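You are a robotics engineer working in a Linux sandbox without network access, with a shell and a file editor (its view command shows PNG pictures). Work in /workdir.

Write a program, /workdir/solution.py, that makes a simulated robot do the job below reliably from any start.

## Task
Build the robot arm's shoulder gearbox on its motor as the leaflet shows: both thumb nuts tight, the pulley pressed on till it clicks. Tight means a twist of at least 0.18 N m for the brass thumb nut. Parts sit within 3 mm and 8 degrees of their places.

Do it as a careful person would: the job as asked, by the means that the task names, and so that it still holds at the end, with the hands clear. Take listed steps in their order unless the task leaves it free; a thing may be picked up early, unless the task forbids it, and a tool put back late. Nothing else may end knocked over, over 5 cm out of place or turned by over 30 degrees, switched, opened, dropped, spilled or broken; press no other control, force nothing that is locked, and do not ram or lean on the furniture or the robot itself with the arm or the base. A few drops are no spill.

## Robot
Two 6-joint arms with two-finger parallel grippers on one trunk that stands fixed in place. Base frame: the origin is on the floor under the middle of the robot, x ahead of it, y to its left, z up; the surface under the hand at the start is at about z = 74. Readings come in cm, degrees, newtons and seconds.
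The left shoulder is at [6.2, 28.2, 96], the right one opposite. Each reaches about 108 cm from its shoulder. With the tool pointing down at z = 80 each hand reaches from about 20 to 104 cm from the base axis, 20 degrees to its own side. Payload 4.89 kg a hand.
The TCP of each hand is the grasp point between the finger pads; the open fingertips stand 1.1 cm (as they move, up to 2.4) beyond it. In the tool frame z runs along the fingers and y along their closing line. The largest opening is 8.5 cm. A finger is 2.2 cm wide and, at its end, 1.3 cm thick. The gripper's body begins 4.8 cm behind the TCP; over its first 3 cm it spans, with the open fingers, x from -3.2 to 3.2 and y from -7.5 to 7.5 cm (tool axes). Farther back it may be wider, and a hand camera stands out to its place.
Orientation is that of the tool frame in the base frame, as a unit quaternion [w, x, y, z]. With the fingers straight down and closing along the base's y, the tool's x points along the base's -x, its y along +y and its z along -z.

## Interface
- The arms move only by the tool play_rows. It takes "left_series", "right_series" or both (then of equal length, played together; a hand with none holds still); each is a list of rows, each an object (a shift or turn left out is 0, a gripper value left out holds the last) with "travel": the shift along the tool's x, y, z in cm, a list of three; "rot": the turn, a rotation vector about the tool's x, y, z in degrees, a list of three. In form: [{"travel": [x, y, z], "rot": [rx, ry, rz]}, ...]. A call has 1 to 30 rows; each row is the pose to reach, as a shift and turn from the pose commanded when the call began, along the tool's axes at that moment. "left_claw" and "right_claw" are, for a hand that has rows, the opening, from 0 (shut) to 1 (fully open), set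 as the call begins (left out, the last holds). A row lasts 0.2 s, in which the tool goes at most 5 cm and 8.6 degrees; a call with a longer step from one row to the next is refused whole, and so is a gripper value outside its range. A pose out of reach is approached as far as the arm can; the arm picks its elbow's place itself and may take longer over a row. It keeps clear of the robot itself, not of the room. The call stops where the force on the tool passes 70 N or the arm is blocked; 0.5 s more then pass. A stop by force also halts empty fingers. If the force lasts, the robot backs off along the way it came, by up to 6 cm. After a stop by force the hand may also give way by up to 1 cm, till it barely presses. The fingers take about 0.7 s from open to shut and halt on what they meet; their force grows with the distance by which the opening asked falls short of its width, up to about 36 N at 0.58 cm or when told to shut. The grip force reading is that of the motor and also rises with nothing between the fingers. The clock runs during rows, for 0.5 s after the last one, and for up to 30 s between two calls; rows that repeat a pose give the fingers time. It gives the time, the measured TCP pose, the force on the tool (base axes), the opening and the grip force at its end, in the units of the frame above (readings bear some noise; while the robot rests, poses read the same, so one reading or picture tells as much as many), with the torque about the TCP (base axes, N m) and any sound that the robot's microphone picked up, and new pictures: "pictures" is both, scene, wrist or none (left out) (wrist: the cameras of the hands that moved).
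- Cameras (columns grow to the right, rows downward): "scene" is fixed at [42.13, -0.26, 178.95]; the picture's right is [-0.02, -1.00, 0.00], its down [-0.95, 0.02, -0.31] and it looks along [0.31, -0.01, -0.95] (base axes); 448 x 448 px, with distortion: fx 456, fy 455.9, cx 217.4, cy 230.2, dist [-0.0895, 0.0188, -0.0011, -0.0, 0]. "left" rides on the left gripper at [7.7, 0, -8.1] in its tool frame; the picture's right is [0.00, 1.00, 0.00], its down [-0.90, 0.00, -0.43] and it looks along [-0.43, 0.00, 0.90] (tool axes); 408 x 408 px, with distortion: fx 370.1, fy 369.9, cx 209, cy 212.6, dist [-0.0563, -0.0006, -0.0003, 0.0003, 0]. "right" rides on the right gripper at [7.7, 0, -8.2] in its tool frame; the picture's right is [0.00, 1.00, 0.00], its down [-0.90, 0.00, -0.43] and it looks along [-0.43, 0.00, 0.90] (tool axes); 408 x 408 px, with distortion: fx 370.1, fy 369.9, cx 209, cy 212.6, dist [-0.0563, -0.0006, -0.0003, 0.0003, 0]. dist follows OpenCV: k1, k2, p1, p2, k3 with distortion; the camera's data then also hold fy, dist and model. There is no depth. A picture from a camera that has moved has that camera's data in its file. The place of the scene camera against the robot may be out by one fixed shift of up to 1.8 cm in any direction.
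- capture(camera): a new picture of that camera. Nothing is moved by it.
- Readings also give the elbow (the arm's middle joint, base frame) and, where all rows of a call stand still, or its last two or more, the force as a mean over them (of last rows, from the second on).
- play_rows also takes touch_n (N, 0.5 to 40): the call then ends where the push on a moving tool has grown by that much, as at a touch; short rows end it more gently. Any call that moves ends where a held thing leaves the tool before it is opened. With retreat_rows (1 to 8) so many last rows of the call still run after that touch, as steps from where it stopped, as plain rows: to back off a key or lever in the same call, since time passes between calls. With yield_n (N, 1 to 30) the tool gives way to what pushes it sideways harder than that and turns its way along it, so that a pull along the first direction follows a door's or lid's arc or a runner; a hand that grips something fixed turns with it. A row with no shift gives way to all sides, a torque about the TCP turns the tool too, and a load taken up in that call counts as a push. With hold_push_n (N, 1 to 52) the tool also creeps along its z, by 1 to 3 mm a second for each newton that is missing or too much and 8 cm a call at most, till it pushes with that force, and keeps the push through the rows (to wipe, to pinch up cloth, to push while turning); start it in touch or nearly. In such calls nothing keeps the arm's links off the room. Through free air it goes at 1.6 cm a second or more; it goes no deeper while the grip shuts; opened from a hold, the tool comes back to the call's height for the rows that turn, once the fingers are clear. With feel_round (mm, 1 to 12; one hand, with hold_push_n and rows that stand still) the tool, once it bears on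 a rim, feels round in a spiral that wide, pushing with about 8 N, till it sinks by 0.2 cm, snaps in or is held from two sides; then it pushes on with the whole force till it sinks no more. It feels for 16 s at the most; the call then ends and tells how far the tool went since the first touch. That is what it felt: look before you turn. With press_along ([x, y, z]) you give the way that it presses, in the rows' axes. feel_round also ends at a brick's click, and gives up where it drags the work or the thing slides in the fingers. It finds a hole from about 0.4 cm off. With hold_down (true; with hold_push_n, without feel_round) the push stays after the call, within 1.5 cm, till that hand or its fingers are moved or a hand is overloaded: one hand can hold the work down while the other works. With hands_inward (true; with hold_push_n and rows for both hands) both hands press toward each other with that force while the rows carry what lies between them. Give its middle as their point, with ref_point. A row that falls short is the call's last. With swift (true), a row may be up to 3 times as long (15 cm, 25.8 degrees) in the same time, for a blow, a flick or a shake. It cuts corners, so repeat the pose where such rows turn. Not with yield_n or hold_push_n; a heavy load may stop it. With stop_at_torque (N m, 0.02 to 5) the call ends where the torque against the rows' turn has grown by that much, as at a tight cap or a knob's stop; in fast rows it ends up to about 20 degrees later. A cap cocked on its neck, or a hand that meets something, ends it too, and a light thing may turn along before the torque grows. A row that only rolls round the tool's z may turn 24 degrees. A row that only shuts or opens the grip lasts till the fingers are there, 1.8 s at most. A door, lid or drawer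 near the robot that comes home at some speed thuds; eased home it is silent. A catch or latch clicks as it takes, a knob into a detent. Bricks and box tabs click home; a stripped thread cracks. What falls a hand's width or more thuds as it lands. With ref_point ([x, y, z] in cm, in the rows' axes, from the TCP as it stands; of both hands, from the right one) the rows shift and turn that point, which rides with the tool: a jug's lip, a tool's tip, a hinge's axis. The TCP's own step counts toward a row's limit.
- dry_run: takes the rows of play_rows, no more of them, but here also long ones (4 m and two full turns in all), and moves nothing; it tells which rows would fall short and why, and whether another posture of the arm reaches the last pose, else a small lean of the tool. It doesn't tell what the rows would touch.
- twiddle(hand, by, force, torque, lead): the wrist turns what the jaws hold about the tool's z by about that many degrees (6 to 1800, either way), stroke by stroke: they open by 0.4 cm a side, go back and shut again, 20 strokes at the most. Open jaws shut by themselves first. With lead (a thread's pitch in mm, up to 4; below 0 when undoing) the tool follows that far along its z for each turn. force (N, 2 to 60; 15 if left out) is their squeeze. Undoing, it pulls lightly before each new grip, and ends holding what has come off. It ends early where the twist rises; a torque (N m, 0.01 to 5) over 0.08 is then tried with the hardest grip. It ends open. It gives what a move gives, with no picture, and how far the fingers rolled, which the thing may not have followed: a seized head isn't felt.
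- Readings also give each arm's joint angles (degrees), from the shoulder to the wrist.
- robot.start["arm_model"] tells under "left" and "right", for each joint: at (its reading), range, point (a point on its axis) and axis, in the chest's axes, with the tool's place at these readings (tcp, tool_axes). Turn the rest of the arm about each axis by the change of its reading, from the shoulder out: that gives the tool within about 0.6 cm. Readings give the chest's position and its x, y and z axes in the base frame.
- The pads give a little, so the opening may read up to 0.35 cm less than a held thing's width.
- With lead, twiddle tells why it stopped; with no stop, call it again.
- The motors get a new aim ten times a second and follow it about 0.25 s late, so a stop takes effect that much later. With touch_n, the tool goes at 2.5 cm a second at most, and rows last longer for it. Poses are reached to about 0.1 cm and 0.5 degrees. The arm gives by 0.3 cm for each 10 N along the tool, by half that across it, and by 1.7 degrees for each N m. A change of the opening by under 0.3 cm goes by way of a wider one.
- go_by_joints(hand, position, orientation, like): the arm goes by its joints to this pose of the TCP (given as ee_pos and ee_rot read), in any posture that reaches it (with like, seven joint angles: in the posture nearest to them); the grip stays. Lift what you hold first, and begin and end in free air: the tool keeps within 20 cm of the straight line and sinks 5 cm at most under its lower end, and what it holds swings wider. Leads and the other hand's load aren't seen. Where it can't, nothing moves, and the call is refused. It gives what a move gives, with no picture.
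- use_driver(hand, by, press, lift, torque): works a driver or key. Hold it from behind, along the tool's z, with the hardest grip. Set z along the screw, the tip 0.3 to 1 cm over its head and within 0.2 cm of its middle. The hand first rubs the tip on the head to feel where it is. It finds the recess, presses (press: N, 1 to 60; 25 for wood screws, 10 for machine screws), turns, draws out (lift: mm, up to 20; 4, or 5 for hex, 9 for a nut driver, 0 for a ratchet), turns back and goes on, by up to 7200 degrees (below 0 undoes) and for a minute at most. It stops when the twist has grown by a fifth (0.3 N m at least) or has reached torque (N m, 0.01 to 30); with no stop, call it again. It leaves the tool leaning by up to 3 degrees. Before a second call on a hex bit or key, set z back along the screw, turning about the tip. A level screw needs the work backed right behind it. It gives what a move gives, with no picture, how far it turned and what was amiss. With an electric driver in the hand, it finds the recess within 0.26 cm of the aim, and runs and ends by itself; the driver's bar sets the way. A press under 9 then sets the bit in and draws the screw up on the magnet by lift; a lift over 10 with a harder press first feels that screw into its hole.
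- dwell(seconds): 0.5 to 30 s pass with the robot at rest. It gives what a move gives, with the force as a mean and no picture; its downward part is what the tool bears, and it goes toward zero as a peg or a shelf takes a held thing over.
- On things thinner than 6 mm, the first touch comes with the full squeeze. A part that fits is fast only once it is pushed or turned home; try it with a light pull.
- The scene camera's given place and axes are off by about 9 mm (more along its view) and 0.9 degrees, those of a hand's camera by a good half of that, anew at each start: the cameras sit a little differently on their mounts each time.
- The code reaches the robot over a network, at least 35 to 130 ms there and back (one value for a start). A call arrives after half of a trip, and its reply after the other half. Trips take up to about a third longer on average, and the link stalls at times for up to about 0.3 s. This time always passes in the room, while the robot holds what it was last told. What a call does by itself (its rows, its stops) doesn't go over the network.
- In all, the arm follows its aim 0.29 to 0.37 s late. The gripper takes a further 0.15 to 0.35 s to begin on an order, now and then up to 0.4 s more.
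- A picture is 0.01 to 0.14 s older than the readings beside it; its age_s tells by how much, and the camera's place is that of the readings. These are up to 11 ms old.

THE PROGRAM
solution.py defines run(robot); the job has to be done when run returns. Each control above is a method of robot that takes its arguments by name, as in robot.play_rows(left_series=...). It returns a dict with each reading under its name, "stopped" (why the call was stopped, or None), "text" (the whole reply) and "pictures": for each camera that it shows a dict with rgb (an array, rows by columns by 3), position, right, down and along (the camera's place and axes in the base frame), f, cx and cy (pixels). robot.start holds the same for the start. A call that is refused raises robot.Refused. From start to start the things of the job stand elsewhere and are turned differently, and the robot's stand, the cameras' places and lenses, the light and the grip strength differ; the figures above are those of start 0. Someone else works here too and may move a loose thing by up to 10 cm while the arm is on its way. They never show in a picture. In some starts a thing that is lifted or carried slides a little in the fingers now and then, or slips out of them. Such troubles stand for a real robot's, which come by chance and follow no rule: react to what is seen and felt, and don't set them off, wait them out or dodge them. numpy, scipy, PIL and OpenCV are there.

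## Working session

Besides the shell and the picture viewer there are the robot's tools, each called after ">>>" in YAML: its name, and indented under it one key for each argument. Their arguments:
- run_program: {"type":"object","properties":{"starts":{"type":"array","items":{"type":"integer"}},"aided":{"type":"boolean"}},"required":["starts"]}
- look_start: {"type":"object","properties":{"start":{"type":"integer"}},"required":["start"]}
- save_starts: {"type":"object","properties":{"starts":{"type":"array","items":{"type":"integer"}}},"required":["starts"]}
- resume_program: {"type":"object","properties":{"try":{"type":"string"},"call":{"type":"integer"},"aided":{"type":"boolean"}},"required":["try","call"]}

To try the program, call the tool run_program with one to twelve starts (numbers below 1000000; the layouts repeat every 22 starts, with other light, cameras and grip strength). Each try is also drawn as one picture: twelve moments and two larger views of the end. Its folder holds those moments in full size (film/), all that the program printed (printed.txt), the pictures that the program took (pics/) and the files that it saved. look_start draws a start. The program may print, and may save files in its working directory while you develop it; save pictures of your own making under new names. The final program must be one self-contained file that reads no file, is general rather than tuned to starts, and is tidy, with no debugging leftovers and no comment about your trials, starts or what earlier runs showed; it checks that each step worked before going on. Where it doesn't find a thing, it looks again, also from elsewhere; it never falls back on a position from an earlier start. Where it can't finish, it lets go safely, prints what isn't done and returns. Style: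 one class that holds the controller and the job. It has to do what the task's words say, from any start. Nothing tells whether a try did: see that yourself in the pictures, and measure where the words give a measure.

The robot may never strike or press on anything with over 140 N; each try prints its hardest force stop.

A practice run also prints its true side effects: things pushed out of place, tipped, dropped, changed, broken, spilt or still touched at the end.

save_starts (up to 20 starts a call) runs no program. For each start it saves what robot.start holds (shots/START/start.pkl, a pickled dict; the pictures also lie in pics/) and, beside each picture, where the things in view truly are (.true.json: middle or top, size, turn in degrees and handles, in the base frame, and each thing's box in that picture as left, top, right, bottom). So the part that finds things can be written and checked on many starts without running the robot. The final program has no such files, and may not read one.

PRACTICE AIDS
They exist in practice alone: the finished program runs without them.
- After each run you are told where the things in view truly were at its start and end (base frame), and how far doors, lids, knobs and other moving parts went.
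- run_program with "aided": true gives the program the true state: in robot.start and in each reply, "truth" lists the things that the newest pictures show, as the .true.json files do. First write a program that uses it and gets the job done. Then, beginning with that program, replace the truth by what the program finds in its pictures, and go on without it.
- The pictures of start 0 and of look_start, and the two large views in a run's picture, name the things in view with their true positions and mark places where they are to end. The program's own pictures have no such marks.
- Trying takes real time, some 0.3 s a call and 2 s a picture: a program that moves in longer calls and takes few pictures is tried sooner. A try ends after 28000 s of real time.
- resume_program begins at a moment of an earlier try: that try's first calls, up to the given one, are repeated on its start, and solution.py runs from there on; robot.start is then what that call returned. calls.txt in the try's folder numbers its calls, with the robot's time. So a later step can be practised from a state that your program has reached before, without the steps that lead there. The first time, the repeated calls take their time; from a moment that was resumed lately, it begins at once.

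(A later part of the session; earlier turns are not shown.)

```bash
cd /workdir/dev; cat d_stock.py
```

```text
    # ----------------------------------------------------------- loose parts

    def missing(self):
        """The kinds of which too few are known."""
        kinds = [family(part.kind) for part in self.parts + self.fitted]
        return {kind for kind, count in NEEDED.items() if kinds.count(kind) < count}

    def take_stock(self):
        """Lists the loose parts. While some are missing, it looks closely at what may be one, and from elsewhere."""
        for shift in (0.0, 5.0, -5.0):
            earlier, views = self.parts, self.survey(shift)
            found = [part for part in self.map_table(views) if self.inside(part.place) > margin(part.kind)]
            found.sort(key=lambda part: PARTS[part.kind].least - part.score)
            self.parts = [part for part in found if self.is_sure(part)]
            self.verify([part for part in found + earlier if not self.setbacks_at(part.place)])
            if self.missing():
                self.verify(sorted(self.search_all(views) + found + earlier, key=lambda part: self.setbacks_at(part.place)))
            if not self.missing():
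                return

    def verify(self, candidates):
        """Locates those of the candidates that would make up for missing parts, each place once."""
        first = len(self.setbacks)
        for part in candidates:
            if family(part.kind) in self.missing() and self.is_new(part) and not self.setbacks_at(part.place, first):
                self.locate(part)

    def survey(self, shift):
        """Pictures of the whole table."""
        views = []
        for hand in sorted(HANDS, key=lambda h: h != self.working):
            self.use(hand)
            side = 1.0 if hand == "left" else -1.0
            for ahead, aside, lean in ((-8.0, 11.0, -10.0), (-8.0, 35.0, -10.0), (13.0, 35.0, 8.0), (13.0, 11.0, 8.0)):
                target = np.r_[self.motor.place[:2] * [1.0, 0.6] + [ahead + shift, side * aside + shift], self.table_z]
                pose = self.facing(hand, target, 36.0, 4.0 * shift, lean - shift)
                self.travel(hand, *pose, self.cruise, opening=FULL_OPENING)
                views.append(sort_colours(self.look(hand)))
        return views

    def map_table(self, views):
        """Finds the table's extent and the fixed things on it. Gives what look like loose parts."""
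        grid = level_grid(np.r_[self.motor.place[:2] * [1.0, 0.6], self.table_z], 60.0, CELL)[220:-160]
        layers = [overlay([view], grid, ["table"]) for view in views]
        seen = np.max([weight for _, weight in layers], 0) > 0.1
        bare = np.max([masks[0] * (weight > 0.1) for masks, weight in layers], 0) > 0.5
        top = convex(largest(ndimage.binary_opening(bare, iterations=2)))
        self.table = Record(grid=grid, inside=depth_in(top), tall=self.table.tall if self.table else top)

        wood = np.min([overlay(views, grid + z * UP, ["wood"])[0][0] for z in (0.5, BLOCK_HEIGHT)], 0) > 0.5
        wood = largest(ndimage.binary_opening(wood & (self.table.inside > 3.0), iterations=3))
        self.block = Record(place=self.motor.place, yaw=0.0, body=[])
        if wood.sum() * CELL ** 2 > 30.0:
            centre, size, yaw = cv2.minAreaRect(grid[wood][:, :2].astype(np.float32))
            tabs = [slab(2.2, 2.3, 0.0, 0.55) + [end * (max(size) / 2 + 1.1), 0.0, 0.0] for end in (1, -1)]
            self.block = Record(place=np.r_[centre, self.table_z], yaw=yaw + 90.0 * (size[0] < size[1]),
                                body=tabs + [slab(max(size), min(size), 0.0, BLOCK_HEIGHT)])
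        found = self.find_parts(views, grid)
        self.parts = [part for part in found if family(part.kind) != "pin" or self.is_sure(part)]

        # Whatever else has always hidden much of the table may be tall: the taller, the farther in from its rim.
        known = np.zeros(bare.shape, np.uint8)
        for piece in self.pieces():
            cells = (piece - grid[0, 0])[:, 1::-1] / CELL
            cv2.fillConvexPoly(known, cv2.convexHull(cells.round().astype(np.int32)), 1)
        taken = top & ~bare
        height = np.minimum(1.5 + 2.2 * depth_in(taken | ~top), 30.0)
        unknown = ndimage.binary_opening(taken & ~ndimage.binary_dilation(known, iterations=8), iterations=3)
        labels, count = ndimage.label(unknown)
        areas = ndimage.sum(seen, labels, np.arange(1, count + 1)) * CELL ** 2
        tall = np.isin(labels, np.flatnonzero(areas > 12.0) + 1) & ndimage.binary_dilation(self.table.tall, iterations=20)
        marks = tall & ~ndimage.binary_erosion(tall)
        marks[::5, ::5] = tall[::5, ::5]
        self.fixtures = np.concatenate([grid[marks] + share * height[marks, None] * UP for share in (0.3, 0.65, 1.0)])
        self.table.inside, self.table.tall = depth_in(top & ~tall), tall
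        return found

    def inside(self, points):
        """How far points lie inside the open part of the table."""
        cells = np.atleast_2d(points - self.table.grid[0, 0])[..., 1::-1] / CELL
        return sample(self.table.inside, cells)

    def pieces(self, but=None):
        """The convex pieces of all known things."""
        things = [(self.motor, MOTOR_BODY), (self.block, self.block.body)]
        things += [(part, PARTS[part.kind].body) for part in self.parts + self.fitted if part is not but]
        return [placed(piece, thing) for thing, body in things for piece in body]

    def support(self, place):
        """The height of the surface on which a part at about this place lies."""
        tops = [piece[:, 2].max() for piece in self.pieces() if covers(piece, place)]
        return min(tops or [self.table_z], key=lambda top: abs(top - place[2]))

    def find_parts(self, views, grid):
        """What look like loose parts on the grid in these views, the larger kinds first."""
        table = overlay(views, grid, ["table"])[0][0]
        claim(views, self.motor, MOTOR_BODY)
        claim(views, self.block, self.block.body[:2])
        for part in self.fitted:
            claim(views, part, PARTS[part.kind].body)
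        found, inside = [], self.inside(grid)
        for kind, spec in PARTS.items():
            if not spec.face or spec.tilt == 180:
                continue
            score, yaw = match(views, kind, grid, CELL)
            size = 2 * int((spec.radius + 1.5) / CELL) + 1
            score *= ramp(cv2.blur(table, (size, size)), 0.1, 0.3) * (inside > margin(kind))
            while score.max() > spec.least:
                cell = np.unravel_index(score.argmax(), score.shape)
                found.append(Record(kind=kind, place=grid[cell].copy(), yaw=yaw[cell], score=score[cell]))
                if kind != "pin" or self.is_sure(found[-1]):
                    claim(views, found[-1], spec.body)
                score[np.linalg.norm(grid - grid[cell], axis=2) < 1.8 * spec.radius] = 0.0
        return found

    def claim_known(self, views, kind, point=None):
        """Claims anew the known things that may be taken for a part of the kind; with a point, also what may hide it."""
        pieces, grey = self.pieces(), PARTS[kind].tint in ("white", "bright", "glint")
        things = [(self.motor, MOTOR_POSTS), (self.block, self.block.body[:2])]
        things += [(part, PARTS[part.kind].body) for part in self.parts + self.fitted
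                   if family(part.kind) == family(kind) or (grey and part.kind != "disc")]
        alike = [placed(piece, thing) for thing, body in things for piece in body]
        for view in views:
            nearer = [] if point is None else [piece[(piece - point) @ unit(point - view.position) < -1.5] for piece in pieces]
            view.unclaimed = view.clear * (1 - cv2.dilate(silhouette(view, alike + nearer), np.ones((3, 3), np.uint8)))

    def search(self, views, names, grid, heights):
        """What look like parts of these names, however they lie and at any of the heights over the grid."""
        found = []
        for kind in (kind for name in names for kind in kinds_of(name)):
            self.claim_known(views, kind)
            for point in [point for point in traces(views, kind, grid, heights) if self.inside(point) > 0.8][:3]:
                self.claim_known(views, kind, point)
                found.append(fit_shape(views, kind, point))
        return found

    def search_all(self, views):
        """Searches the views of the table, and new ones of the motor, for the missing parts; the likeliest first."""
        found = self.search(views, self.missing(), self.table.grid[::2, ::2], np.arange(0.5, 5.0, 0.6))
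        found += self.search(self.look_round(self.on_motor(z=-4.0), 33.0), self.missing(),
                             level_grid(self.on_motor(z=-PLATE_HEIGHT), 12.0, 0.25), np.arange(0.5, 14.0, 0.5))
        return sorted((part for part in found if part.score > 0.2), key=lambda part: -part.score)[:6]

    def setbacks_at(self, place, first=0):
        """How often a look or a grip has failed near the place."""
        return sum(np.linalg.norm(place - other) < 1.5 for other in self.setbacks[first:])

    def is_sure(self, part):
        """Whether a match is good enough to count without a closer look."""
        return (part.kind != "lying pin" and part.score > min(PARTS[part.kind].least + 0.15, 0.9)
                and self.inside(part.place) > 2.0 and not self.setbacks_at(part.place))

    def is_new(self, part):
        return not any(np.linalg.norm(part.place - known.place) < 1.0
                       or covers(placed(np.concatenate(PARTS[known.kind].body), known), part.place) for known in self.parts)

    def forget(self, part):
        self.parts = [other for other in self.parts if other is not part]

    def nearest(self, place):
        return min(HANDS, key=lambda hand: np.linalg.norm(place - self.shoulder[hand]))

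    def look_round(self, place, distance):
        """Pictures of a place from up to four sides."""
        hand, views = self.nearest(place), []
        self.use(hand)
        for yaw in self.bearing_of(hand, place) + np.array([-135.0, -45.0, 45.0, 135.0]):
            pose = self.facing(hand, place, distance, yaw, 0.0)
            if self.room(hand, *pose, hand_boxes(FULL_OPENING), self.obstacles()) > 0.5:
                self.travel(hand, *pose, self.cruise, opening=FULL_OPENING)
                views.append(sort_colours(self.look(hand)))
        return views

    def locate(self, part, grip=None):
        """Looks at a part from close by and lists it as it is seen, or forgets it. Gives what it lists."""
        self.forget(part)
        seen = self.close_up(part, grip) or self.examine(part)
        if not seen:
            self.setbacks.append(part.place)
        return seen

    def close_up(self, part, grip):
        """Lists a part, and new neighbours, if one picture shows it plainly on the table. Its place is then exact."""
        if not PARTS[part.kind].face or not part.place[2] == self.support(part.place) == self.table_z:
            return None
        hand = grip.hand if grip else self.nearest(part.place)
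        self.use(hand)
        heading = self.bearing_of(hand, part.place)
        yaw = grip.yaw if grip and grip.axes[2, 2] < -0.99 else heading
        for back in np.arange(0.0, 20.0):
            position = part.place + 15.5 * UP - polar(back, heading)
            axes = attitude(heading if back else yaw, -back)
            if self.reaches(hand, position, axes):
                break
        self.travel(hand, position, axes, self.cruise, opening=FULL_OPENING)
        view = sort_colours(self.look(hand))
        claim([view], self.block, self.block.body[:2])
        seen = sight(view, part.kind, part.place, 1.5)
        if family(part.kind) in ("nut", "pulley"):
            seen = sight(view, "inverted " * is_inverted(view, seen) + family(part.kind), seen.place, 0.6)
        if seen.score < 0.75 or (seen.share < 0.55 and part.kind != "lying pin") or not self.is_new(seen):
            return None
        seen.exact = True
        self.parts.append(seen)
        for other in self.find_parts([view], level_grid(seen.place, 13.0, CELL)):
            if self.is_sure(other) and self.is_new(other):
                self.parts.append(other)
        return seen

    def examine(self, part):
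        """Lists a part if pictures from all round show it about its place, in whatever way and at whatever height."""
        name, middle = family(part.kind), placed(np.concatenate(PARTS[part.kind].shape), part).mean(0)
        grid, heights = level_grid(middle, PARTS[name].radius + 3.0, 0.25), np.arange(-3.0, 3.1, 0.5)
        views = self.look_round(middle, 27.0)
        found = self.search(views, [name], grid, heights[middle[2] + heights > self.table_z]) if len(views) > 1 else []
        seen = max((other for other in found if other.place[2] > self.table_z - 1.2),
                   key=lambda other: other.score, default=None)
        if not seen or seen.score < 0.45:
            return None
        if seen.kind == part.kind and PARTS[part.kind].tilt == 90:
            # Lying, it looks alike from both ends, so the way that it was known to point holds.
            seen.yaw = part.yaw + wrap(seen.yaw - part.yaw, 180.0)
        level = self.support(seen.place)
        seen.place[2] = level if -1.2 < seen.place[2] - level < 0.45 else max(seen.place[2], self.table_z)
        seen.exact = False
        self.parts.append(seen)
        return seen
```

```bash
cd /workdir/dev; cat e_job.py
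```

```text
    # -------------------------------------------------------------- planning

    def obstacles(self, but=None):
        """Points on everything that a hand must keep clear of, and that it could not rise past."""
        return np.concatenate([self.fixtures, placed(UNDER_PLATE, self.motor)] + self.pieces(but))

    def room(self, hand, position, axes, boxes, points):
        """How far the hand and the wrist keep from the points and from the table."""
        joint, normal, _ = self.wrist(hand, position, axes)
        aside = normal * (WRIST_SIDE if hand == "left" else -WRIST_SIDE)
        housings = np.array([position - TOOL_LENGTH * axes[:, 2], joint, joint + aside / 2, joint + aside])
        lowest = position[2] + np.minimum(boxes[1:, 0] * axes[2], boxes[1:, 1] * axes[2]).sum(1).min()
        return min(clearance(points, position, axes, boxes), lowest - self.table_z - 0.5,
                   cdist(housings, points).min(initial=99.0) - WRIST_RADIUS,
                   housings[:, 2].min() - self.table_z - WRIST_RADIUS - 1.0)

    def best_pose(self, hands, poses, width, gap, points, rise=4.0):
        """Of the hands and the poses in their reach, the choice that keeps farthest from the points, or None."""
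        boxes, choices = hand_boxes(width + gap, width), []
        points = points[np.linalg.norm((points - poses[0][0])[:, :2], axis=1) < 45.0]
        for hand, (index, (position, axes)) in product(hands, enumerate(poses)):
            across = max(0.0, position[1] * (-1.0 if hand == "left" else 1.0))
            if across < 25.0 and self.reaches(hand, position, axes) and self.reaches(hand, position + rise * UP, axes):
                room = self.room(hand, position, axes, boxes, points)
                yaw, lean, _ = self.angles(hand, position, axes)
                cost = abs(yaw - self.bearing_of(hand, position)) / 600 + abs(lean) / 60 + across / 60 - min(room, 1.0)
                choices.append(Record(hand=hand, index=index, position=position, axes=axes, yaw=yaw, room=room,
                                      cost=cost + 0.1 * (hand != self.working), opening=width + gap))
        return min((choice for choice in choices if choice.room > 0.1), key=lambda choice: choice.cost, default=None)

    def plan_grip(self, part, fitters, ranks=None):
        """The best way to take a part, or None. A grip of rank 0 serves to fit the part or to tip it;
        any other only to bring it to a better place."""
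        spec = PARTS[part.kind]
        body, plate = placed(np.concatenate(spec.body), part), placed(UNDER_PLATE, self.motor)
        if body[:, 2].max() < self.motor.place[2] and any(covers(plate, point) for point in body):
            return None
        if spec.tilt:
            half = (spec.tilt - PARTS[spec.then].tilt) / 2
            ways = [(HANDS, spec, (half + 5.0, 5.0 - half), (spec.back,)), (HANDS, spec, (0.0,), (0.0,))]
        else:
            ways = [(fitters.hands, spec, leans, (0.0,)) for leans in ((fitters.lean,), LEANS[:3])]
        holds = [spec, BY_ITS_ENDS] if part.kind == "lying pin" else [spec]
        ways += [(HANDS, hold, leans, (0.0,)) for leans in ((0.0,), LEANS) for hold in holds]
        ways += [(HANDS, hold, LEANS, (hold.slack, -hold.slack)) for hold in holds]
        for rank, (hands, hold, leans, shifts) in enumerate(ways[:ranks]):
            sides = np.arange(0.0, 360.0, 10.0)
            if hold.across is not None:
                sides = part.yaw + hold.across - 90.0 + np.arange(0.0, 360.0, min(hold.period, 180) if rank else hold.period)
            poses = [grip_pose(hold, part.place + polar(shift, side), side + 180.0 * (lean < 0), lean)
                     for lean, side, shift in product(leans, sides, shifts)]
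            grip = self.best_pose(hands, poses, hold.width, 2.0 if hold is BY_ITS_ENDS else 1.0, self.obstacles(part))
            if grip:
                grip.part, grip.hold, grip.rank = part, hold, rank
                return grip
        return None

    def fitters(self, kind, seat):
        """The hands that can hold a part of the kind in its seat, and the lean that they need for it."""
        spec = PARTS[kind]
        for lean, rise in ((0.0, 7.0), (0.0, 1.0), (-10.0, 4.0), (-20.0, 4.0)):
            poses = [grip_pose(spec, seat, yaw, lean) for yaw in np.arange(0.0, 360.0, 10.0)]
            hands = [hand for hand in HANDS if self.best_pose([hand], poses, spec.width, 1.0, self.obstacles(), rise)]
            if hands:
                return Record(hands=hands, lean=lean)
        raise Unfinished(f"the seat of the {kind} is out of reach")

    def best_turn(self, place, yaws, rise):
        """Of these turns of the held part at the place, the one that leaves the hand the most room, or None."""
        poses = [self.holding(place, yaw) for yaw in yaws]
        choice = self.best_pose([self.held.hand], poses, self.held.width, 0.7, self.obstacles(), rise)
        return choice and yaws[choice.index]

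    def free_spot(self, fitters):
        """A place on the table, and a turn, at which the held part can be set down for the fitters."""
        kind, yaws = self.held.kind, np.arange(0.0, 360.0, 15.0)
        outline = np.concatenate([share * np.concatenate(PARTS[kind].body) for share in (1.0, 0.7, 0.35)])
        outlines = np.array([outline @ turn("z", yaw).T for yaw in yaws])
        others = cKDTree(self.obstacles()[:, :2])
        spots = self.table.grid[::10, ::10][self.table.inside[::10, ::10] > 4.0]
        room = others.query(spots[:, :2])[0] - PARTS[kind].radius
        spots = spots[np.argsort(0.03 * cdist(spots, [self.foot(), self.motor.place]).sum(1) - np.minimum(room, 5.0))]
        for ranks, lean in ((1, 0.0), (2, -20.0)):
            for spot in spots:
                if not any(self.reaches(hand, spot + 8.0 * UP, attitude(self.bearing_of(hand, spot), lean))
                           for hand in fitters.hands):
                    continue
                points = spot + outlines
                free = np.minimum(others.query(points[..., :2])[0], self.inside(points) - 1.0).min(1) > 1.0
                yaw = self.best_turn(spot, yaws[free], 4.0) if free.any() else None
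                if yaw is not None and self.plan_grip(Record(kind=kind, place=spot, yaw=yaw), fitters, ranks):
                    return spot, yaw
        raise Unfinished(f"there is no free spot for the {kind}")

    # -------------------------------------------------------------- handling

    def set_opening(self, hand, opening):
        self.play(hand, [self.aim[hand]], opening=opening)

    def reach_down(self, grip, above):
        """Comes down on a planned pose from this far above it. Tells how far over it a touch stopped the hand."""
        hand, start = grip.hand, grip.position + above * UP
        self.use(hand)
        self.travel(hand, np.r_[start[:2], max(start[2], self.aim[hand][0][2])], grip.axes,
                    self.cruise if grip.axes[2, 2] > -0.99 else 0.0, opening=grip.opening)
        self.set_opening(hand, grip.opening)
        self.move(hand, start, grip.axes, step=2.5)
        if (self.move(hand, grip.position + 0.4 * UP, grip.axes, step=0.5, touch_n=4.0)
                and self.creep(hand, grip.position, grip.axes)):
            return 0.0
        self.move(hand, self.aim[hand][0] + 0.2 * UP, grip.axes)
        return max(self.aim[hand][0][2] - grip.position[2], 0.1)

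    def pick(self, grip):
        """Takes a part that was just located. One that is to be tipped counts as its next kind from then on."""
        hand, part, spec = grip.hand, grip.part, PARTS[grip.part.kind]
        short = self.reach_down(grip, height_of(part.kind) - grip.hold.grip + (0.8 if part.exact else 2.0))
        if short < 1.5:
            self.set_opening(hand, 0.0)
        if abs(self.opening(hand) - grip.hold.width) > 0.4:
            self.set_opening(hand, grip.opening)
            self.setbacks.append(part.place)
            raise Mishap(f"the fingers missed the {part.kind}")
        tcp, axes = self.pose(hand)
        kind, foot, frame = part.kind, part.place, turn("z", part.yaw)
        if spec.tilt and grip.rank == 0:
            side = turn("z", np.degrees(np.arctan2(-axes[1, 2], -axes[0, 2])))
            kind, frame = spec.then, side @ turn("y", spec.tilt - PARTS[spec.then].tilt)
            foot = part.place + side @ spec.foot - frame @ PARTS[kind].foot
        self.held = Record(kind=kind, hand=hand, width=self.opening(hand), frame=axes.T @ frame,
                           offset=axes.T @ (foot - tcp) * [1.0, 0.0, 1.0],
                           ready=part.exact and not (short or spec.tilt or grip.rank))
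        if self.held.ready:
            self.held.as_taken = self.sight_held()
        self.forget(part)
        if not self.move(hand, self.aim[hand][0] + 2.0 * UP, step=0.5, touch_n=15.0):
            self.release()
            self.setbacks.append(part.place)
            raise Mishap(f"the {part.kind} is stuck")

    def drag(self, part):
        """Draws a part that can't be taken toward open space, with the shut fingertips on its top."""
        spec, points = PARTS[part.kind], self.obstacles(part)
        self.setbacks.append(part.place)
        body = placed(np.concatenate(spec.body), part)
        walls = cKDTree(points[points[:, 2] > part.place[2] + 0.3, :2])

        def space(shift):
            way = body + np.linspace(0.2, 1.0, 5)[:, None, None] * shift
            return np.log(np.clip(np.minimum(walls.query(way[..., :2])[0], self.inside(way)).min(1), 0.05, 3.0)).sum()

        top = body[body[:, 2] > body[:, 2].max() - 0.15].mean(0)
        poses = [grip_pose(Record(width=0.0, grip=-0.3), top + polar(shift, part.yaw), yaw, lean) for lean, yaw, shift
                 in product(LEANS, np.arange(0.0, 360.0, 30.0), (0.0, spec.slack, -spec.slack))]
        # A part that can roll is drawn mainly along its axis.
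        shifts = polar(1.0, np.arange(0.0, 360.0, 15.0)) * [4.0, 2.0 if spec.across == 90.0 else 4.0, 0.0]
        for shift in sorted(shifts @ turn("z", part.yaw).T, key=space, reverse=True)[:4]:
            touch = self.best_pose(HANDS, poses, 0.0, 0.0, np.r_[points, points - shift / 2, points - shift])
            if touch:
                self.reach_down(touch, 2.0)
                self.push(touch.hand, 3.0, 16, shift)
                self.move(touch.hand, self.aim[touch.hand][0] + 2.5 * UP, step=0.5)
                part.place = part.place + 0.7 * shift
                return
        raise Mishap(f"the {part.kind} can't be got at")

    def holding(self, place, yaw):
        """The tool's pose in which the held part stands upright at the place, turned by the yaw."""
        axes = turn("z", yaw) @ self.held.frame.T
        return place - axes @ self.held.offset, axes

    def foot(self):
        """Where the held part's foot is."""
        position, axes = self.pose(self.held.hand)
        return position + axes @ self.held.offset

    def sight_held(self):
        """What the camera sees of the held part, with its shift along the tool's axes from where it should be."""
        view = sort_colours(self.look(self.held.hand))
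        seen = sight(view, self.held.kind, self.foot(), 0.7)
        seen.shift = (seen.place - self.foot()) @ view.tool
        return seen

    def check_grip(self):
        """Looks whether the held part has slid in the fingers. Once in a step, that calls for a new grip;
        after that, the part is felt into its seat."""
        before, seen = self.held.as_taken, self.sight_held()
        plain = seen.score > 0.75 * before.score and min(seen.share, before.share) > 0.25
        if plain and np.linalg.norm(seen.shift - before.shift) > 0.25 and not self.slid:
            self.slid = True
            raise Mishap(f"the {self.held.kind} slid in the fingers")

    def release(self):
        """Lets the held part go and draws the fingers up past it."""
        held, self.held = self.held, None
        self.set_opening(held.hand, held.width + 0.7)
        rise = height_of(held.kind) - PARTS[held.kind].grip + 1.2
        self.move(held.hand, self.aim[held.hand][0] + rise * UP, step=0.8)

    def convey(self, place, yaw):
        """Brings the held part to the place, no higher than it and the hand need to pass over things."""
        held, hand = self.held, self.held.hand
        start, goal = self.aim[hand], self.holding(place, yaw)
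        body = held.offset + np.concatenate(PARTS[held.kind].body) @ held.frame.T
        points, boxes = self.obstacles(), hand_boxes(held.width)
        way, floors = [start] + self.line(hand, start, goal, CARRY_STEP), []
        for position, axes in way:
            part = position + body @ axes.T
            under = points[cKDTree(part[:, :2]).query(points[:, :2])[0] < 2.0, 2].max(initial=self.table_z)
            z = position[2] + under + 1.0 + PARTS[held.kind].slide - part[:, 2].min()
            while z < self.cruise and self.room(hand, np.r_[position[:2], z - 1.0], axes, boxes, points) < 0.5:
                z += 0.5
            floors.append(min(z, self.cruise))
        floors[0], floors[-1] = max(floors[0], start[0][2]), max(floors[-1], goal[0][2])
        track = [position[:2] for position, _ in way]
        heights = np.max(floors - 1.5 * np.maximum(cdist(track, track) - 1.0, 0.0), axis=1)
        way = [start] + [(np.r_[position[:2], z], axes) for (position, axes), z in zip(way, heights)] + [goal]
        self.play(hand, [pose for leg in zip(way, way[1:]) for pose in self.line(hand, *leg, 1.2 * CARRY_STEP)])

    def put_aside(self, fitters):
        """Sets the held part down on a free spot, by touch."""
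        held = self.held
        spot, yaw = self.free_spot(fitters)
        self.convey(spot + (2.0 + PARTS[held.kind].slide) * UP, yaw)
        if self.move(held.hand, *self.holding(spot + 0.9 * UP, yaw), step=0.3, touch_n=3.0):
            self.creep(held.hand, *self.holding(spot - 1.6 * UP, yaw), touch=3.0)
        self.parts.append(Record(kind=held.kind, place=np.r_[self.foot()[:2], self.table_z], yaw=yaw))
        self.release()

    def choose(self, kind, fitters):
        """The part of the kind to take next, and a grip for it if there is one. What lies on something goes first."""
        def preference(pair):
            part, grip = pair
            ease = (part.kind != kind, grip.rank, grip.cost) if grip else (2,)
            return (-round(part.place[2] - self.table_z), *ease)

        pairs = [(part, self.plan_grip(part, fitters)) for part in self.parts if family(part.kind) == kind]
        if not pairs:
            raise Mishap(f"no {kind} is to be found")
        return min(pairs, key=preference)

    def fetch(self, kind, fitters):
        """Takes a part of the kind upright with one of the fitters. Where it must, it first draws the part
        into the open, tips it, or brings it to them."""
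        for _ in range(12):
            part = self.locate(*self.choose(kind, fitters))
            if not part:
                self.take_stock()
                continue
            grip = self.plan_grip(part, fitters)
            if not grip or self.setbacks_at(part.place) % 3 == 2:
                self.drag(part)
                continue
            self.pick(grip)
            if self.held.ready:
                return
            self.put_aside(fitters)
        raise Mishap(f"no {kind} could be taken")

    def carry(self, place, yaw, above, period=10.0):
        """Brings the held part over its seat. Gives the turn that it then has."""
        hand = self.held.hand
        yaw = self.best_turn(place + 0.15 * UP, yaw + np.arange(0.0, 360.0, period), 0.0)
        if yaw is None:
            raise Mishap(f"the hand has no room at the seat of the {self.held.kind}")
        self.convey(place + (above + 1.5) * UP, yaw)
        self.check_grip()
        self.creep(hand, *self.holding(place + above * UP, yaw))
        return yaw

    def push(self, hand, force, rows=3, shift=(0.0, 0.0, 0.0), **options):
        """Pushes straight down with this force, and meanwhile moves by the shift."""
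        frame = self.aim[hand][1]
        options[hand + "_series"] = [{"travel": (frame.T @ shift * (row + 1) / rows).tolist()} for row in range(rows)]
        self.call(self.robot.play_rows, hand, hold_push_n=force, press_along=(-frame[2]).tolist(), **options)

    def lower(self, place, yaw, slack=0.2, force=12.0):
        """Lowers the held part till its foot is within the slack of the place; on a rim it feels for the way in."""
        hand = self.held.hand
        for width in (2.0, 3.0, 4.0):
            self.creep(hand, *self.holding(place - 0.4 * UP, yaw), touch=min(force, 8.0))
            if self.foot()[2] - place[2] > slack:
                self.push(hand, force, feel_round=width)
            if self.foot()[2] - place[2] <= slack:
                return
            self.move(hand, *self.holding(np.r_[place[:2], self.foot()[2] + 0.4], yaw), step=0.3)
        raise Mishap(f"the {self.held.kind} did not go into its seat")

    def inspect(self, kind, seat):
        """Looks at a seat from above, from up to three sides. Gives the part as seen in it, or None."""
        hand = self.working
        position, heading = np.r_[seat[:2], self.motor.place[2] + SHAFT_TOP + 6.0], self.bearing_of(hand, seat)
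        for yaw in (self.angles(hand, *self.aim[hand])[0], heading + 50.0, heading - 50.0):
            self.travel(hand, position, attitude(yaw), position[2], opening=FULL_OPENING)
            seen = sight(sort_colours(self.look(hand)), kind, seat, 0.8)
            if seen.score > 0.7 * PARTS[kind].least and np.linalg.norm(seen.place - seat) < 0.25:
                return seen
        return None

    def withdraw(self):
        """After a mishap: feels whether the working hand still holds its part, draws it up, and parks the other."""
        hand, held, self.held = self.working, self.held, None
        if held and self.opening(hand) < 0.4:
            self.set_opening(hand, held.width)
        elif held and self.opening(hand) < held.width + 0.4:
            self.held, held.width = held, self.opening(hand)
        position = self.aim[hand][0]
        self.move(hand, position + 2.0 * UP, step=0.5)
        if not self.held:
            self.move(hand, np.r_[position[:2], max(position[2] + 2.0, self.cruise)])
        self.use(hand)

    def recover(self, kind, seat, fitters):
        """Makes ready for another try: sets down what the hand still holds, or else looks over the table again.
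        Gives the part if it has dropped into its seat and needs no fastening."""
        self.withdraw()
        if self.held:
            self.put_aside(fitters)
            return None
        seen = kind not in ("nut", "pulley") and self.inspect(kind, seat)
        if not seen:
            self.take_stock()
        return seen

    # ------------------------------------------------------------------- job

    def fit(self, kind, seat, insert):
        """One step of the leaflet: fetches a part, lets insert put it into its seat, and checks it there."""
        fitters, trouble = self.fitters(kind, self.last_hold(kind, seat)), None
        self.slid = False
        for _ in range(10):
            try:
                seen = trouble and self.recover(kind, seat, fitters)
                if not seen:
                    self.fetch(kind, fitters)
                    insert(seat)
                    self.release()
                    seen = self.inspect(kind, seat)
                if not seen:
                    raise Mishap(f"the {kind} is not seen in its seat")
                self.fitted.append(Record(kind=kind, place=seat, yaw=seen.yaw))
                return
            except Mishap as mishap:
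                print(f"Trouble: {mishap}.")
                trouble = mishap
        raise Unfinished(str(trouble))

    def last_hold(self, kind, seat):
        """The lowest place of a part at which the fingers still have room: the cover's boss stops them short."""
        return seat + 0.6 * UP * (kind == "bearing" and seat[2] > self.motor.place[2] + COVER_TOP)

    def insert_cam_bearing(self, seat):
        """The bearing goes over the motor's shaft first, and then aside onto the cam."""
        between = (seat + self.motor.place) / 2
        yaw = self.carry(between, 0.0, CAM_TIP + 0.3)
        self.creep(self.held.hand, *self.holding(between + (CAM_TIP - 0.4) * UP, yaw))
        self.lower(seat, yaw)

    def insert_disc(self, seat):
        self.lower(seat, self.carry(seat, self.motor.yaw + 30.0, CAM_TIP + 0.3, 60.0))

    def insert_pin(self, seat):
        self.lower(seat, self.carry(seat, 0.0, 2.5))

    def insert_rotor(self, seat):
        """The rotor's drive pins go into the holes of the disc."""
        self.show_rotor()
        disc = next(part for part in self.fitted if part.kind == "disc")
        self.lower(seat, self.carry(seat, disc.yaw, 2.3, 60.0))

    def show_rotor(self):
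        """Holds the rotor up to the other hand's camera, to learn how its drive pins are turned."""
        hand = self.held.hand
        other, side = ("right", 1.0) if hand == "left" else ("left", -1.0)
        place = np.array([self.shoulder[hand][0] + 64.0, 10.0 * side, self.table_z + 23.0])
        relative = self.angles(hand, *self.holding(place, 0.0))[0]
        self.convey(place, -relative)
        position, axes = self.facing(other, place + 0.5 * UP, 19.0, 55.0 * side, -85.0)
        self.move(other, position - 8.0 * axes[:, 2] + 3.0 * UP, axes, opening=FULL_OPENING)
        self.move(other, position, axes)
        best = 0.0
        for extra in (0.0, 10.0, -10.0):
            self.move(hand, *self.holding(place, extra - relative))
            yaw, lead = find_drive_pins(self.look(other), self.foot())
            if lead > best:
                best, frame = lead, self.pose(hand)[1].T @ turn("z", yaw)
            if best > 1.08:
                break
        self.held.frame = frame
        self.move(other, position - 8.0 * axes[:, 2] + 3.0 * UP, axes)
        self.park(other)
        if best < 1.06:
            raise Mishap("the rotor's drive pins are not where they should be")

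    def insert_cover(self, seat):
        self.lower(seat, self.carry(seat, self.motor.yaw, SHAFT_TOP - STANDOFF_TOP + 0.4, 180.0))

    def insert_nut(self, seat):
        """Sets the nut on its thread and turns it down till it is tight on the cover. A weak grip slips on it
        short of the first twist asked for, so the later ones lie nearer to the 0.18 N m that it needs."""
        hand, left = self.held.hand, THREAD_LENGTH
        self.lower(seat + left * UP, self.carry(seat, 0.0, STUD_TOP - COVER_TOP + 0.4), 0.25, 6.0)
        for torque in NUT_TORQUES:
            turns = min(left / THREAD_PITCH + 1.0, 4.0)
            self.call(self.robot.twiddle, hand, hand=hand, by=360 * turns, lead=10 * THREAD_PITCH, torque=torque)
            left = max(left - self.now["fingers rolled"] / 360 * THREAD_PITCH, 0.0)
            if "torque asked for" in self.now["text"] and left < 0.25:
                return
            upright = attitude(self.angles(hand, *self.aim[hand])[0])
            self.creep(hand, seat + (left + self.held.offset[2]) * UP, upright)
        raise Mishap("the nut could not be tightened")

    def insert_top_bearing(self, seat):
        """The bearing goes down the rotor's shaft till the fingers meet the cover's boss, which is all but home."""
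        yaw = self.carry(self.last_hold("bearing", seat), 0.0, SHAFT_TOP - BEARING_FOOT - 0.2)
        self.lower(self.on_motor(z=BOSS_TOP - PARTS["bearing"].grip), yaw)

    def insert_pulley(self, seat):
        """Presses the pulley onto the rotor's shaft till it clicks."""
        yaw = self.carry(seat, self.motor.yaw, SHAFT_TOP - PULLEY_FOOT + 0.4, 60.0)
        self.clicked = False
        self.lower(seat, yaw, 0.9, 8.0)
        for force in (12.0, 18.0, 24.0):
            self.push(self.held.hand, force, 6)
            if self.clicked:
                return
        raise Mishap("the pulley did not click")

    def build(self):
        """The steps of the leaflet, in their order."""
        self.calibrate(self.find_motor())
        self.take_stock()
        cam = self.on_motor(CAM_OFFSET)
        self.fit("bearing", cam, self.insert_cam_bearing)
        self.fit("disc", cam, self.insert_disc)
        disc = self.fitted[-1]
        for hole in (0, 3, 4, 1, 2, 5, 6):
            self.fit("pin", self.on_motor(RING_RADIUS, hole * 360 / 7, PIN_FOOT), self.insert_pin)
        disc.yaw = (self.inspect("disc", cam) or disc).yaw
        self.fit("rotor", self.on_motor(z=ROTOR_FOOT), self.insert_rotor)
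        self.fit("cover", self.on_motor(z=STANDOFF_TOP), self.insert_cover)
        for angle in (0.0, 180.0):
            self.fit("nut", self.on_motor(STUD_RADIUS, angle, COVER_TOP), self.insert_nut)
        self.fit("bearing", self.on_motor(z=BEARING_FOOT), self.insert_top_bearing)
        self.fit("pulley", self.on_motor(z=PULLEY_FOOT), self.insert_pulley)

    def give_up(self, trouble):
        """Tells what isn't done, and sets down what the hand still holds."""
        done = [part.kind for part in self.fitted]
        left = [f"{count - done.count(kind)} x {kind}" for kind, count in NEEDED.items() if done.count(kind) < count]
        print(f"The gearbox is not finished, because {trouble}. Not fitted: {', '.join(left)}.")
        self.withdraw()
        if self.held:
            self.put_aside(Record(hands=HANDS, lean=0.0))

    def run(self):
        """Does the job, or as much of it as it can, and takes the hands clear."""
        try:
            try:
                self.build()
                print("The gearbox is built: both nuts are tight and the pulley has clicked.")
            except (Unfinished, Mishap) as trouble:
                self.give_up(trouble)
            for hand in HANDS:
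                self.park(hand)
        except (Unfinished, Mishap) as trouble:
            print(f"The hands could not be taken clear, because {trouble}.")


def run(robot):
    GearboxJob(robot).run()
```

```bash
cd /workdir/dev; cat harness.py x9.py x13.py build.sh t11.py det.py digest.py edit.py truth.py; ls ../runs | tail -20
```

```text
import pickle, time, builtins, traceback, os, copy
class Spy:
    def __init__(s, robot, n=0):
        s.r=robot; s.start=robot.start; s.n=n; s.Refused=robot.Refused; s.verbose=False
    def __getattr__(s, name):
        f=getattr(s.r,name)
        def call(**k):
            r=f(**k); s.n+=1
            odd={a:b for a,b in k.items() if not a.endswith('_series') and a not in ('pictures','press_along')}
            h='left' if 'left_series' in k or k.get('hand')=='left' else 'right'
            t=r.get('text','')
            if s.verbose or r.get('stopped') or name!='play_rows' or 'hold_push_n' in k or any(w in t for w in ('heard','short')):
                extra=[l for l in t.split('\n') if not l.split(':')[0].strip().startswith(('time','left_','right_','chest','left joints','right joints'))]
                print('   #%d t=%.1f %s %s %s pos=%s F=%s w=%s |'%(s.n,r.get('time',0),name,h[0],odd,r.get(h+'_ee_pos'),r.get(h+'_force'),r.get(h+'_grip_width')),' '.join(extra).replace('the force on the tool changed by as much as was asked; the commanded pose now lies on the row\'s line, as far along as the tool got','TOUCH')[:500])
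            return r
        return call
def setup(robot):
    out=open('out.txt','w')
    def pr(*a):
        builtins.print(*[round(float(x),2) if isinstance(x,(float,np.floating)) else x for x in a],file=out,flush=True)
        if isinstance(a[0],str) and a[0].startswith(('The ','Trouble')): builtins.print(*a)
    globals()['print']=pr
    np.set_printoptions(precision=2,suppress=True,linewidth=200)
    j=GearboxJob(Spy(robot)); look=j.look; log=Record(n=0,f=None)
    def look2(h):
        v=look(h); c=copy.copy(v); c.n=j.robot.n; c.rgb=cv2.imencode('.webp',v.rgb.astype(np.uint8),[cv2.IMWRITE_WEBP_QUALITY,101])[1]; c.clear=None
        c.state=copy.deepcopy(dict(motor=j.motor,mount=j.mount,held=j.held,foot=j.foot() if j.held else None,parts=j.parts,fitted=j.fitted,block=j.block))
        if log.n%120==0: log.f=open('views%02d.pkl'%(log.n//120),'wb')
        log.n+=1; pickle.dump(c,log.f); log.f.flush(); return v
    j.look=look2
    G=globals(); s0=G['sight']; d0=G['find_drive_pins']
    def sight2(view,kind,place,reach):
        s=s0(view,kind,place,reach); print({0.6:'locate2',1.5:'locate',0.7:'in hand',0.8:'inspect'}.get(reach,'sight'),j.robot.n,kind,place,s.place-place,s.yaw,s.score,s.share); return s
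    def d2(*a):
        r=d0(*a); print('drive pins',j.robot.n,*r); return r
    G['sight']=sight2; G['find_drive_pins']=d2
    def wrap_(name,before=None,after=None):
        f=getattr(j,name)
        def g(*a,**k):
            if before: before(*a,**k)
            r=f(*a,**k)
            if after: after(r,*a,**k)
            return r
        setattr(j,name,g)
    wrap_('calibrate',after=lambda r,*a: print('motor',j.motor.place,j.motor.yaw))
    show=lambda P: [(p.kind,(p.place-[0,0,j.table_z]).round(1).tolist(),round(float(getattr(p,'score',0)),2)) for p in P]
    wrap_('map_table',after=lambda r,v: print('survey',j.robot.n,j.missing(),len(j.parts),show([p for p in r if not any(p is q for q in j.parts)])))
    wrap_('search_all',after=lambda r,v: print('search_all',j.robot.n,j.missing(),show(r)))
    wrap_('search',after=lambda r,v,names,g,h: len(g)<100 and len(h)<20 and print('search',j.robot.n,len(v),show(r)))
    wrap_('examine',after=lambda r,p: print('examine',j.robot.n,show([p]),'->',r and show([r]),r and r.yaw))
    wrap_('drag',before=lambda p: print('drag',j.robot.n,show([p])),after=lambda r,p: print('dragged',j.robot.n,show([p])))
    wrap_('put_aside',before=lambda f: print('put_aside',j.robot.n,j.held.kind,j.foot()),after=lambda r,f: print('put down',j.robot.n,show(j.parts[-1:])))
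    wrap_('take_stock',after=lambda r: print('stock',j.robot.n,j.missing(),[(p.kind,p.place[:2].round(1).tolist()) for p in j.parts]))
    wrap_('pick',before=lambda g: print('pick',j.robot.n,j.now['time'],g.part.kind,g.part.place,g.hand,g.rank,j.angles(g.hand,g.position,g.axes),g.room),after=lambda r,g: print('gripped',j.robot.n,j.held.width,j.held.offset,j.now[g.hand+'_grasp_force']))
    wrap_('lower',after=lambda r,p,*a: print('lowered',j.robot.n,j.held.kind,j.foot()-p,j.force(j.held.hand),j.angles(j.held.hand,*j.pose(j.held.hand))))
    wrap_('release',before=lambda: print('release',j.robot.n,j.held.kind,j.foot()))
    wrap_('fit',after=lambda r,k,*a: print('FITTED',k,len(j.fitted),j.now['time']))
    return j
def run(robot):
    j=setup(robot)
    try: experiment(j)
    except Exception: print(traceback.format_exc())
def experiment(j):
    j.run()
    print('DONE',j.now['time'],j.robot.n)
def true_things(j):
    r=j.robot.r.capture(camera='scene'); j.robot.n+=1
    t=r['truth']
    return t['things'] if isinstance(t,dict) else t
PLAN=globals().get('PLAN') or [('nut','way'),('nut','tilt'),('pin','way'),('pin','way'),('rotor','way'),('rotor','tilt'),('bearing','way'),('pulley','tilt'),('pulley','way'),('disc','way'),('cover','way')]
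def experiment(j):
    rng=np.random.default_rng(int(abs(j.now['left_ee_pos'][0]*1000+j.now['right_ee_pos'][2]*77)))
    play=j.play
    j.calibrate(j.find_motor()); j.take_stock()
    seats={'bearing':(j.on_motor(CAM_OFFSET),2.2),'disc':(j.on_motor(CAM_OFFSET),2.2),'rotor':(j.on_motor(z=ROTOR_FOOT),2.3),'cover':(j.on_motor(z=STANDOFF_TOP),4.0),'pulley':(j.on_motor(z=PULLEY_FOOT),1.6)}
    cur=Record(kind=None,others=[])
    def tell(tag):
        T=true_things(j)
        new=[t for t in T if cur.kind in t['name'].split()[-1] and all(np.linalg.norm((np.array(t['centre'])-k.place)[:2])>0.8 for k in cur.others)]
        print('TRUE',tag,j.robot.n,[(t['name'],(np.array(t['centre'])-[0,0,74]).round(1).tolist(),'tilt',t.get('tilt'),'yaw',t.get('yaw'),'rel',((np.array(t['centre'])-j.motor.place)@turn('z',j.motor.yaw))[:2].round(1).tolist()) for t in new]); return new
    for name in ('put_aside','drag'):
        def g(*a,f=getattr(j,name),name=name):
            r=f(*a); tell(name); return r
        setattr(j,name,g)
    for index in rng.permutation(len(PLAN))[:COUNT]:
        kind,mode=PLAN[index]; cur.kind=kind; cur.others=[]
        try:
            seat,above=seats.get(kind) or ((j.on_motor(RING_RADIUS,rng.integers(7)*360/7,PIN_FOOT),2.5) if kind=='pin' else (j.on_motor(STUD_RADIUS,rng.integers(2)*180,COVER_TOP),1.7))
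            fitters=j.fitters(kind,seat); j.fetch(kind,fitters); hand=j.held.hand; w=j.held.width
            cur.others=[p for p in j.parts if family(p.kind)==kind]
            if mode=='way':
                yaw=j.best_turn(seat,np.arange(0,360,10.),0.0) or 0.0
                got=[]; j.play=lambda h,p,*a,**k: got.extend(p)
                j.convey(seat+(above+1.5)*UP,yaw); j.play=play
                left=rng.uniform(1.0,11.0); k=next(i for i,(p,r) in enumerate(got) if np.linalg.norm((p-got[-1][0])[:2])<left)
                j.play(hand,got[:max(k,1)]); foot=j.foot(); j.held=None
                try: j.play(hand,[got[max(k,1)-1]]*3,opening=w+1.5)
                except Mishap as m: print('x',m)
            else:
                spot,yaw=j.free_spot(fitters); j.convey(spot+5*UP,yaw)
                p,r=j.aim[hand]; head=j.bearing_of(hand,p); y0=j.angles(hand,p,r)[0]
                lean=-65.0 if abs(wrap(y0-head))<90 else 65.0
                ax=attitude(y0,lean); pos=spot+5.5*UP-ax@j.held.offset
                while j.room(hand,pos,ax,hand_boxes(w+1.5),j.obstacles())<0.5 and pos[2]<95: pos=pos+0.5*UP
                j.move(hand,np.r_[p[:2],max(p[2],pos[2])+2],r,step=2); j.move(hand,pos+2*UP,ax,step=2); j.move(hand,pos,ax,step=2)
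                foot=j.foot(); j.held=None; j.set_opening(hand,w+1.5)
        except Mishap as m:
            print('x',m); j.play=play; mode='slip'; foot=j.pose(j.working)[0]
            cur.others=[p for p in j.parts if family(p.kind)==kind]
        j.withdraw()
        for h in HANDS: j.park(h)
        print('CASE',j.robot.n,kind,mode); new=tell('dropped'); t0=j.now['time']
        j.parts=[p for p in j.parts if not any(p is q for q in cur.others)]; keep=list(j.fitted); j.fitted+=cur.others
        if not j.held and (not new or new[0]['centre'][2]<70):
            print('RESULT floor',kind); j.fitted=keep+[Record(kind=kind,place=np.zeros(3),yaw=0.0)]; j.parts+=cur.others; 
            if kind in ('pin','nut','bearing'): continue
            break
        ok=False
        for attempt in range(4):
            try:
                j.withdraw()
                if j.held: j.put_aside(fitters)
                else: j.take_stock()
                j.fetch(kind,fitters); tell('held'); print('foot',j.foot()-[0,0,74]); j.put_aside(fitters); ok=True; break
            except Mishap as m: print('Trouble',m)
            except Unfinished as m: print('Trouble!',m); break
        print('RESULT',ok,kind,mode,new and new[0]['tilt'],j.now['time']-t0)
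        j.fitted=keep; j.parts+=cur.others
        if not ok: break
    for h in HANDS: j.park(h)
    print('DONE',j.now['time'],j.robot.n)
COUNT=4
#!/bin/bash
cd /workdir/dev; cat a_head.py b_parts.py c_class.py d_stock.py e_job.py harness.py $1 > ../solution.py; python -m py_compile ../solution.py && echo built
exec(open('det.py').read())
ims=[]
for a in sys.argv[1:]:
    f,n=a.split(':'); V=views(f'../runs/{f}'); n=int(n)
    v=min(V,key=lambda v:abs(v.n-n)); im=np.ascontiguousarray(v.rgb[...,::-1]); cv2.putText(im,f'{f} {v.n}',(5,15),0,0.5,(0,255,255),1); ims.append(im)
mont(ims,'/tmp/m.png',min(3,len(ims)),1.2)
exec(''.join(open(f).read() for f in ('a_head.py','b_parts.py','c_class.py','d_stock.py','e_job.py')))
from truth import *; import glob,time,sys,re,builtins
from mont import mont
np.set_printoptions(precision=2,suppress=True,linewidth=200)
def prep(v):
    v.rgb=v.rgb.astype(np.float32); GearboxJob.place_camera(v,v.state['mount'][v.hand]); GearboxJob.mask_fingers(v); return sort_colours(v)
def surveys(folder):
    """groups of 8 survey views"""
    V=views(folder); out=[]; i=0
    d=[np.linalg.norm(GearboxJob and (v.position[2]-74)/v.axes[2,2]) for v in V]
    while i+8<=len(V):
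        if i>=18 and all(34<x<38.5 for x in d[i:i+8]) and len({v.hand for v in V[i:i+4]})==1: out.append(V[i:i+8]); i+=8
        else: i+=1
    return out
def job_for(folder,v):
    st=int(folder.split('start')[1].split('/')[0])
    class R: start=pickle.load(open(f'/workdir/shots/{st%22}/start.pkl','rb'))
    j=GearboxJob(R); S=v.state; j.motor=S['motor']; j.mount=S['mount']; j.fitted=S['fitted']; j.block=S['block']; j.table_z=j.motor.place[2]-PLATE_HEIGHT
    return st,j
def crop(v,p,r=45):
    x,y=project(v,p).astype(int)
    if not (0<x<408 and 0<y<408): return None
    return np.pad(v.rgb.astype(np.uint8),((r,r),(r,r),(0,0)))[y:y+2*r,x:x+2*r,::-1]
import sys,re,glob
for f in sorted(glob.glob(sys.argv[1]+'/out.txt'),key=lambda f:int(f.split('start')[1].split('/')[0])):
    print('=====',f)
    for l in open(f):
        l=re.sub(r'\s{2,}',' ',l.rstrip()).replace('the commanded pose is now the measured one','').replace('play_rows ','')
        if len(sys.argv)<3:
            if l.startswith(('locate','gripped','in hand','inspect','release','lowered','drive','motor','pick','FITTED')): continue
            if l.startswith(' #') and (l.endswith(('TOUCH','|')) or 'fingers rolled' in l): continue
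        if l.startswith('stock'): l=l[:l.index('[')]+str(l.count('(\''))+(' lying' if 'lying' in l else '')
        print(l[:330])
def sub(f,a,b,n=1):
    s=open(f).read(); assert s.count(a)>=1,(f,a); assert n!=1 or s.count(a)==1,(f,a,s.count(a)); open(f,'w').write(s.replace(a,b))
def between(f,a,b,new):
    s=open(f).read(); i=s.index(a); k=s.index(b,i) if b else len(s); open(f,'w').write(s[:i]+new+s[k:])
import json,glob,pickle
def truth(st):
    T={}
    for i in (st%22,st%22+22):
        for f in glob.glob(f'/workdir/shots/{i}/pics/*.true.json'):
            for t in json.load(open(f))['things']: T[(t['name'],tuple(t['centre']))]=t
    return list(T.values())
def load(path):
    import numpy as np
    D=pickle.load(open(path,'rb'))
    for v in D['V']: v.rgb=v.rgb.astype(np.float32); v.clear=v.clear.astype(np.float32)
    return D
def views(folder):
    import cv2
    V=[]
    for name in sorted(glob.glob(folder+'/views*.pkl')):
        f=open(name,'rb')
        while True:
            try: v=pickle.load(f)
            except EOFError: break
            if v.rgb.ndim<3: v.rgb=cv2.imdecode(v.rgb,1)
            V.append(v)
    return V
031_start226
031_start227
031_start228
031_start229
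031_start230
031_start231
032_start130
033_start130
034_start130
034_start232
034_start233
034_start234
034_start235
034_start236
034_start237
034_start238
034_start239
034_start240
034_start241
034_start243
```

```bash
cd /workdir/dev; python t11.py 034_start240:645 034_start240:678 034_start240:700; grep -n "nut" ../runs/034_start240/out.txt | head -40 | cut -c1-260
```

```text
6:stock 100 set() [('nut', [91.5, -8.9]), ('rotor', [86.9, 23.7]), ('nut', [71.3, 17.1]), ('cover', [87.9, 44.8]), ('disc', [74.4, 30.4]), ('pulley', [94.5, -22.4]), ('bearing', [86.9, 29.7]), ('pin', [70.1, -4.1]), ('pin', [92.3, -1.4]), ('pin', [85.5, -15.5]
60:stock 290 set() [('nut', [91.5, -8.9]), ('rotor', [86.7, 23.7]), ('nut', [71.3, 17.1]), ('cover', [87.9, 44.8]), ('pulley', [94.5, -22.4]), ('bearing', [86.9, 29.7]), ('pin', [92.4, -1.7]), ('pin', [85.5, -15.5]), ('pin', [78.9, -25.1]), ('pin', [96.8, -13.
163:stock 609 set() [('nut', [91.5, -8.9]), ('pulley', [94.5, -22.4]), ('cover', [87.9, 44.8]), ('nut', [71.3, 17.1]), ('bearing', [86.9, 29.7])]
174:locate 645 nut [71.3  17.09 74.  ] [ 0.18 -0.01  0.  ] -0.0 0.25 0.98
175:locate2 645 nut [71.48 17.08 74.  ] [-0. -0.  0.] 0.0 0.25 0.98
176:search 661 4 [('nut', [71.5, 17.1, -0.3], 0.69), ('lying nut', [71.4, 17.1, -0.6], 0.63)]
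177:examine 661 [('nut', [71.3, 17.1, 0.0], 0.85)] -> [('nut', [71.5, 17.1, 0.0], 0.69)] 0.0
178:pick 661 1111.7 nut [71.55 17.09 74.  ] left 0 [-10.   0.   0.] 3.98
180:put_aside 668 nut [71.59 17.11 75.98]
182:release 672 nut [73.96 16.45 73.99]
183:put down 674 [('nut', [74.0, 16.5, 0.0], 0.0)]
184:locate 678 nut [73.96 16.45 74.  ] [-0.08  0.03  0.  ] 0.0 0.43 1.0
185:locate2 678 nut [73.88 16.48 74.  ] [ 0. -0.  0.] 0.0 0.43 1.0
186:search 694 4 [('nut', [74.0, 16.5, -0.2], 0.7), ('lying nut', [74.0, 16.5, -0.5], 0.64)]
187:examine 694 [('nut', [74.0, 16.5, 0.0], 0.0)] -> [('nut', [74.0, 16.5, 0.0], 0.7)] 0.0
188:pick 694 1165.2 nut [73.96 16.45 74.  ] left 0 [-10.   0.   0.] 3.96
190:put_aside 701 nut [73.98 16.5  76.02]
192:release 706 nut [74.06 14.95 73.96]
193:put down 708 [('nut', [74.1, 15.0, 0.0], 0.0)]
194:locate 712 nut [74.06 14.95 74.  ] [-0.08 -0.01  0.  ] -0.0 0.43 1.0
195:locate2 712 nut [73.98 14.94 74.  ] [ 0. -0.  0.] -0.0 0.43 1.0
196:search 728 4 [('nut', [74.0, 14.9, -0.3], 0.69), ('lying nut', [74.1, 15.0, -0.4], 0.63)]
197:examine 728 [('nut', [74.1, 15.0, 0.0], 0.0)] -> [('nut', [74.0, 14.9, 0.0], 0.69)] 0.0
198:pick 728 1218.5 nut [74.   14.89 74.  ] left 0 [-10.   0.   0.] 3.26
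200:put_aside 735 nut [73.98 14.83 75.95]
202:release 740 nut [74.01 13.43 73.98]
203:put down 742 [('nut', [74.0, 13.4, 0.0], 0.0)]
204:locate 746 nut [74.01 13.43 74.  ] [-0.07  0.01  0.  ] 0.0 0.27 1.0
205:locate2 746 nut [73.94 13.44 74.  ] [0. 0. 0.] -0.0 0.28 1.0
206:search 762 4 [('nut', [73.9, 13.4, -0.2], 0.7), ('lying nut', [74.0, 13.4, -0.4], 0.64)]
207:examine 762 [('nut', [74.0, 13.4, 0.0], 0.0)] -> [('nut', [73.9, 13.4, 0.0], 0.7)] 0.0
208:pick 762 1272.5 nut [73.95 13.43 74.  ] left 0 [-10.   0.   0.] 3.05
210:put_aside 769 nut [73.94 13.33 75.99]
212:release 774 nut [73.98 13.46 73.97]
213:put down 776 [('nut', [74.0, 13.5, 0.0], 0.0)]
214:locate 780 nut [73.98 13.46 74.  ] [-0.    0.02  0.  ] -0.0 0.44 1.0
215:locate2 780 nut [73.98 13.48 74.  ] [-0.  0.  0.] 0.0 0.45 1.0
216:search 796 4 [('nut', [74.0, 13.5, -0.2], 0.71), ('lying nut', [74.0, 13.5, -0.5], 0.64)]
217:examine 796 [('nut', [74.0, 13.5, 0.0], 0.0)] -> [('nut', [74.0, 13.5, 0.0], 0.71)] 0.0
218:pick 796 1326.0 nut [73.98 13.46 74.  ] left 0 [-10.   0.   0.] 3.03
```

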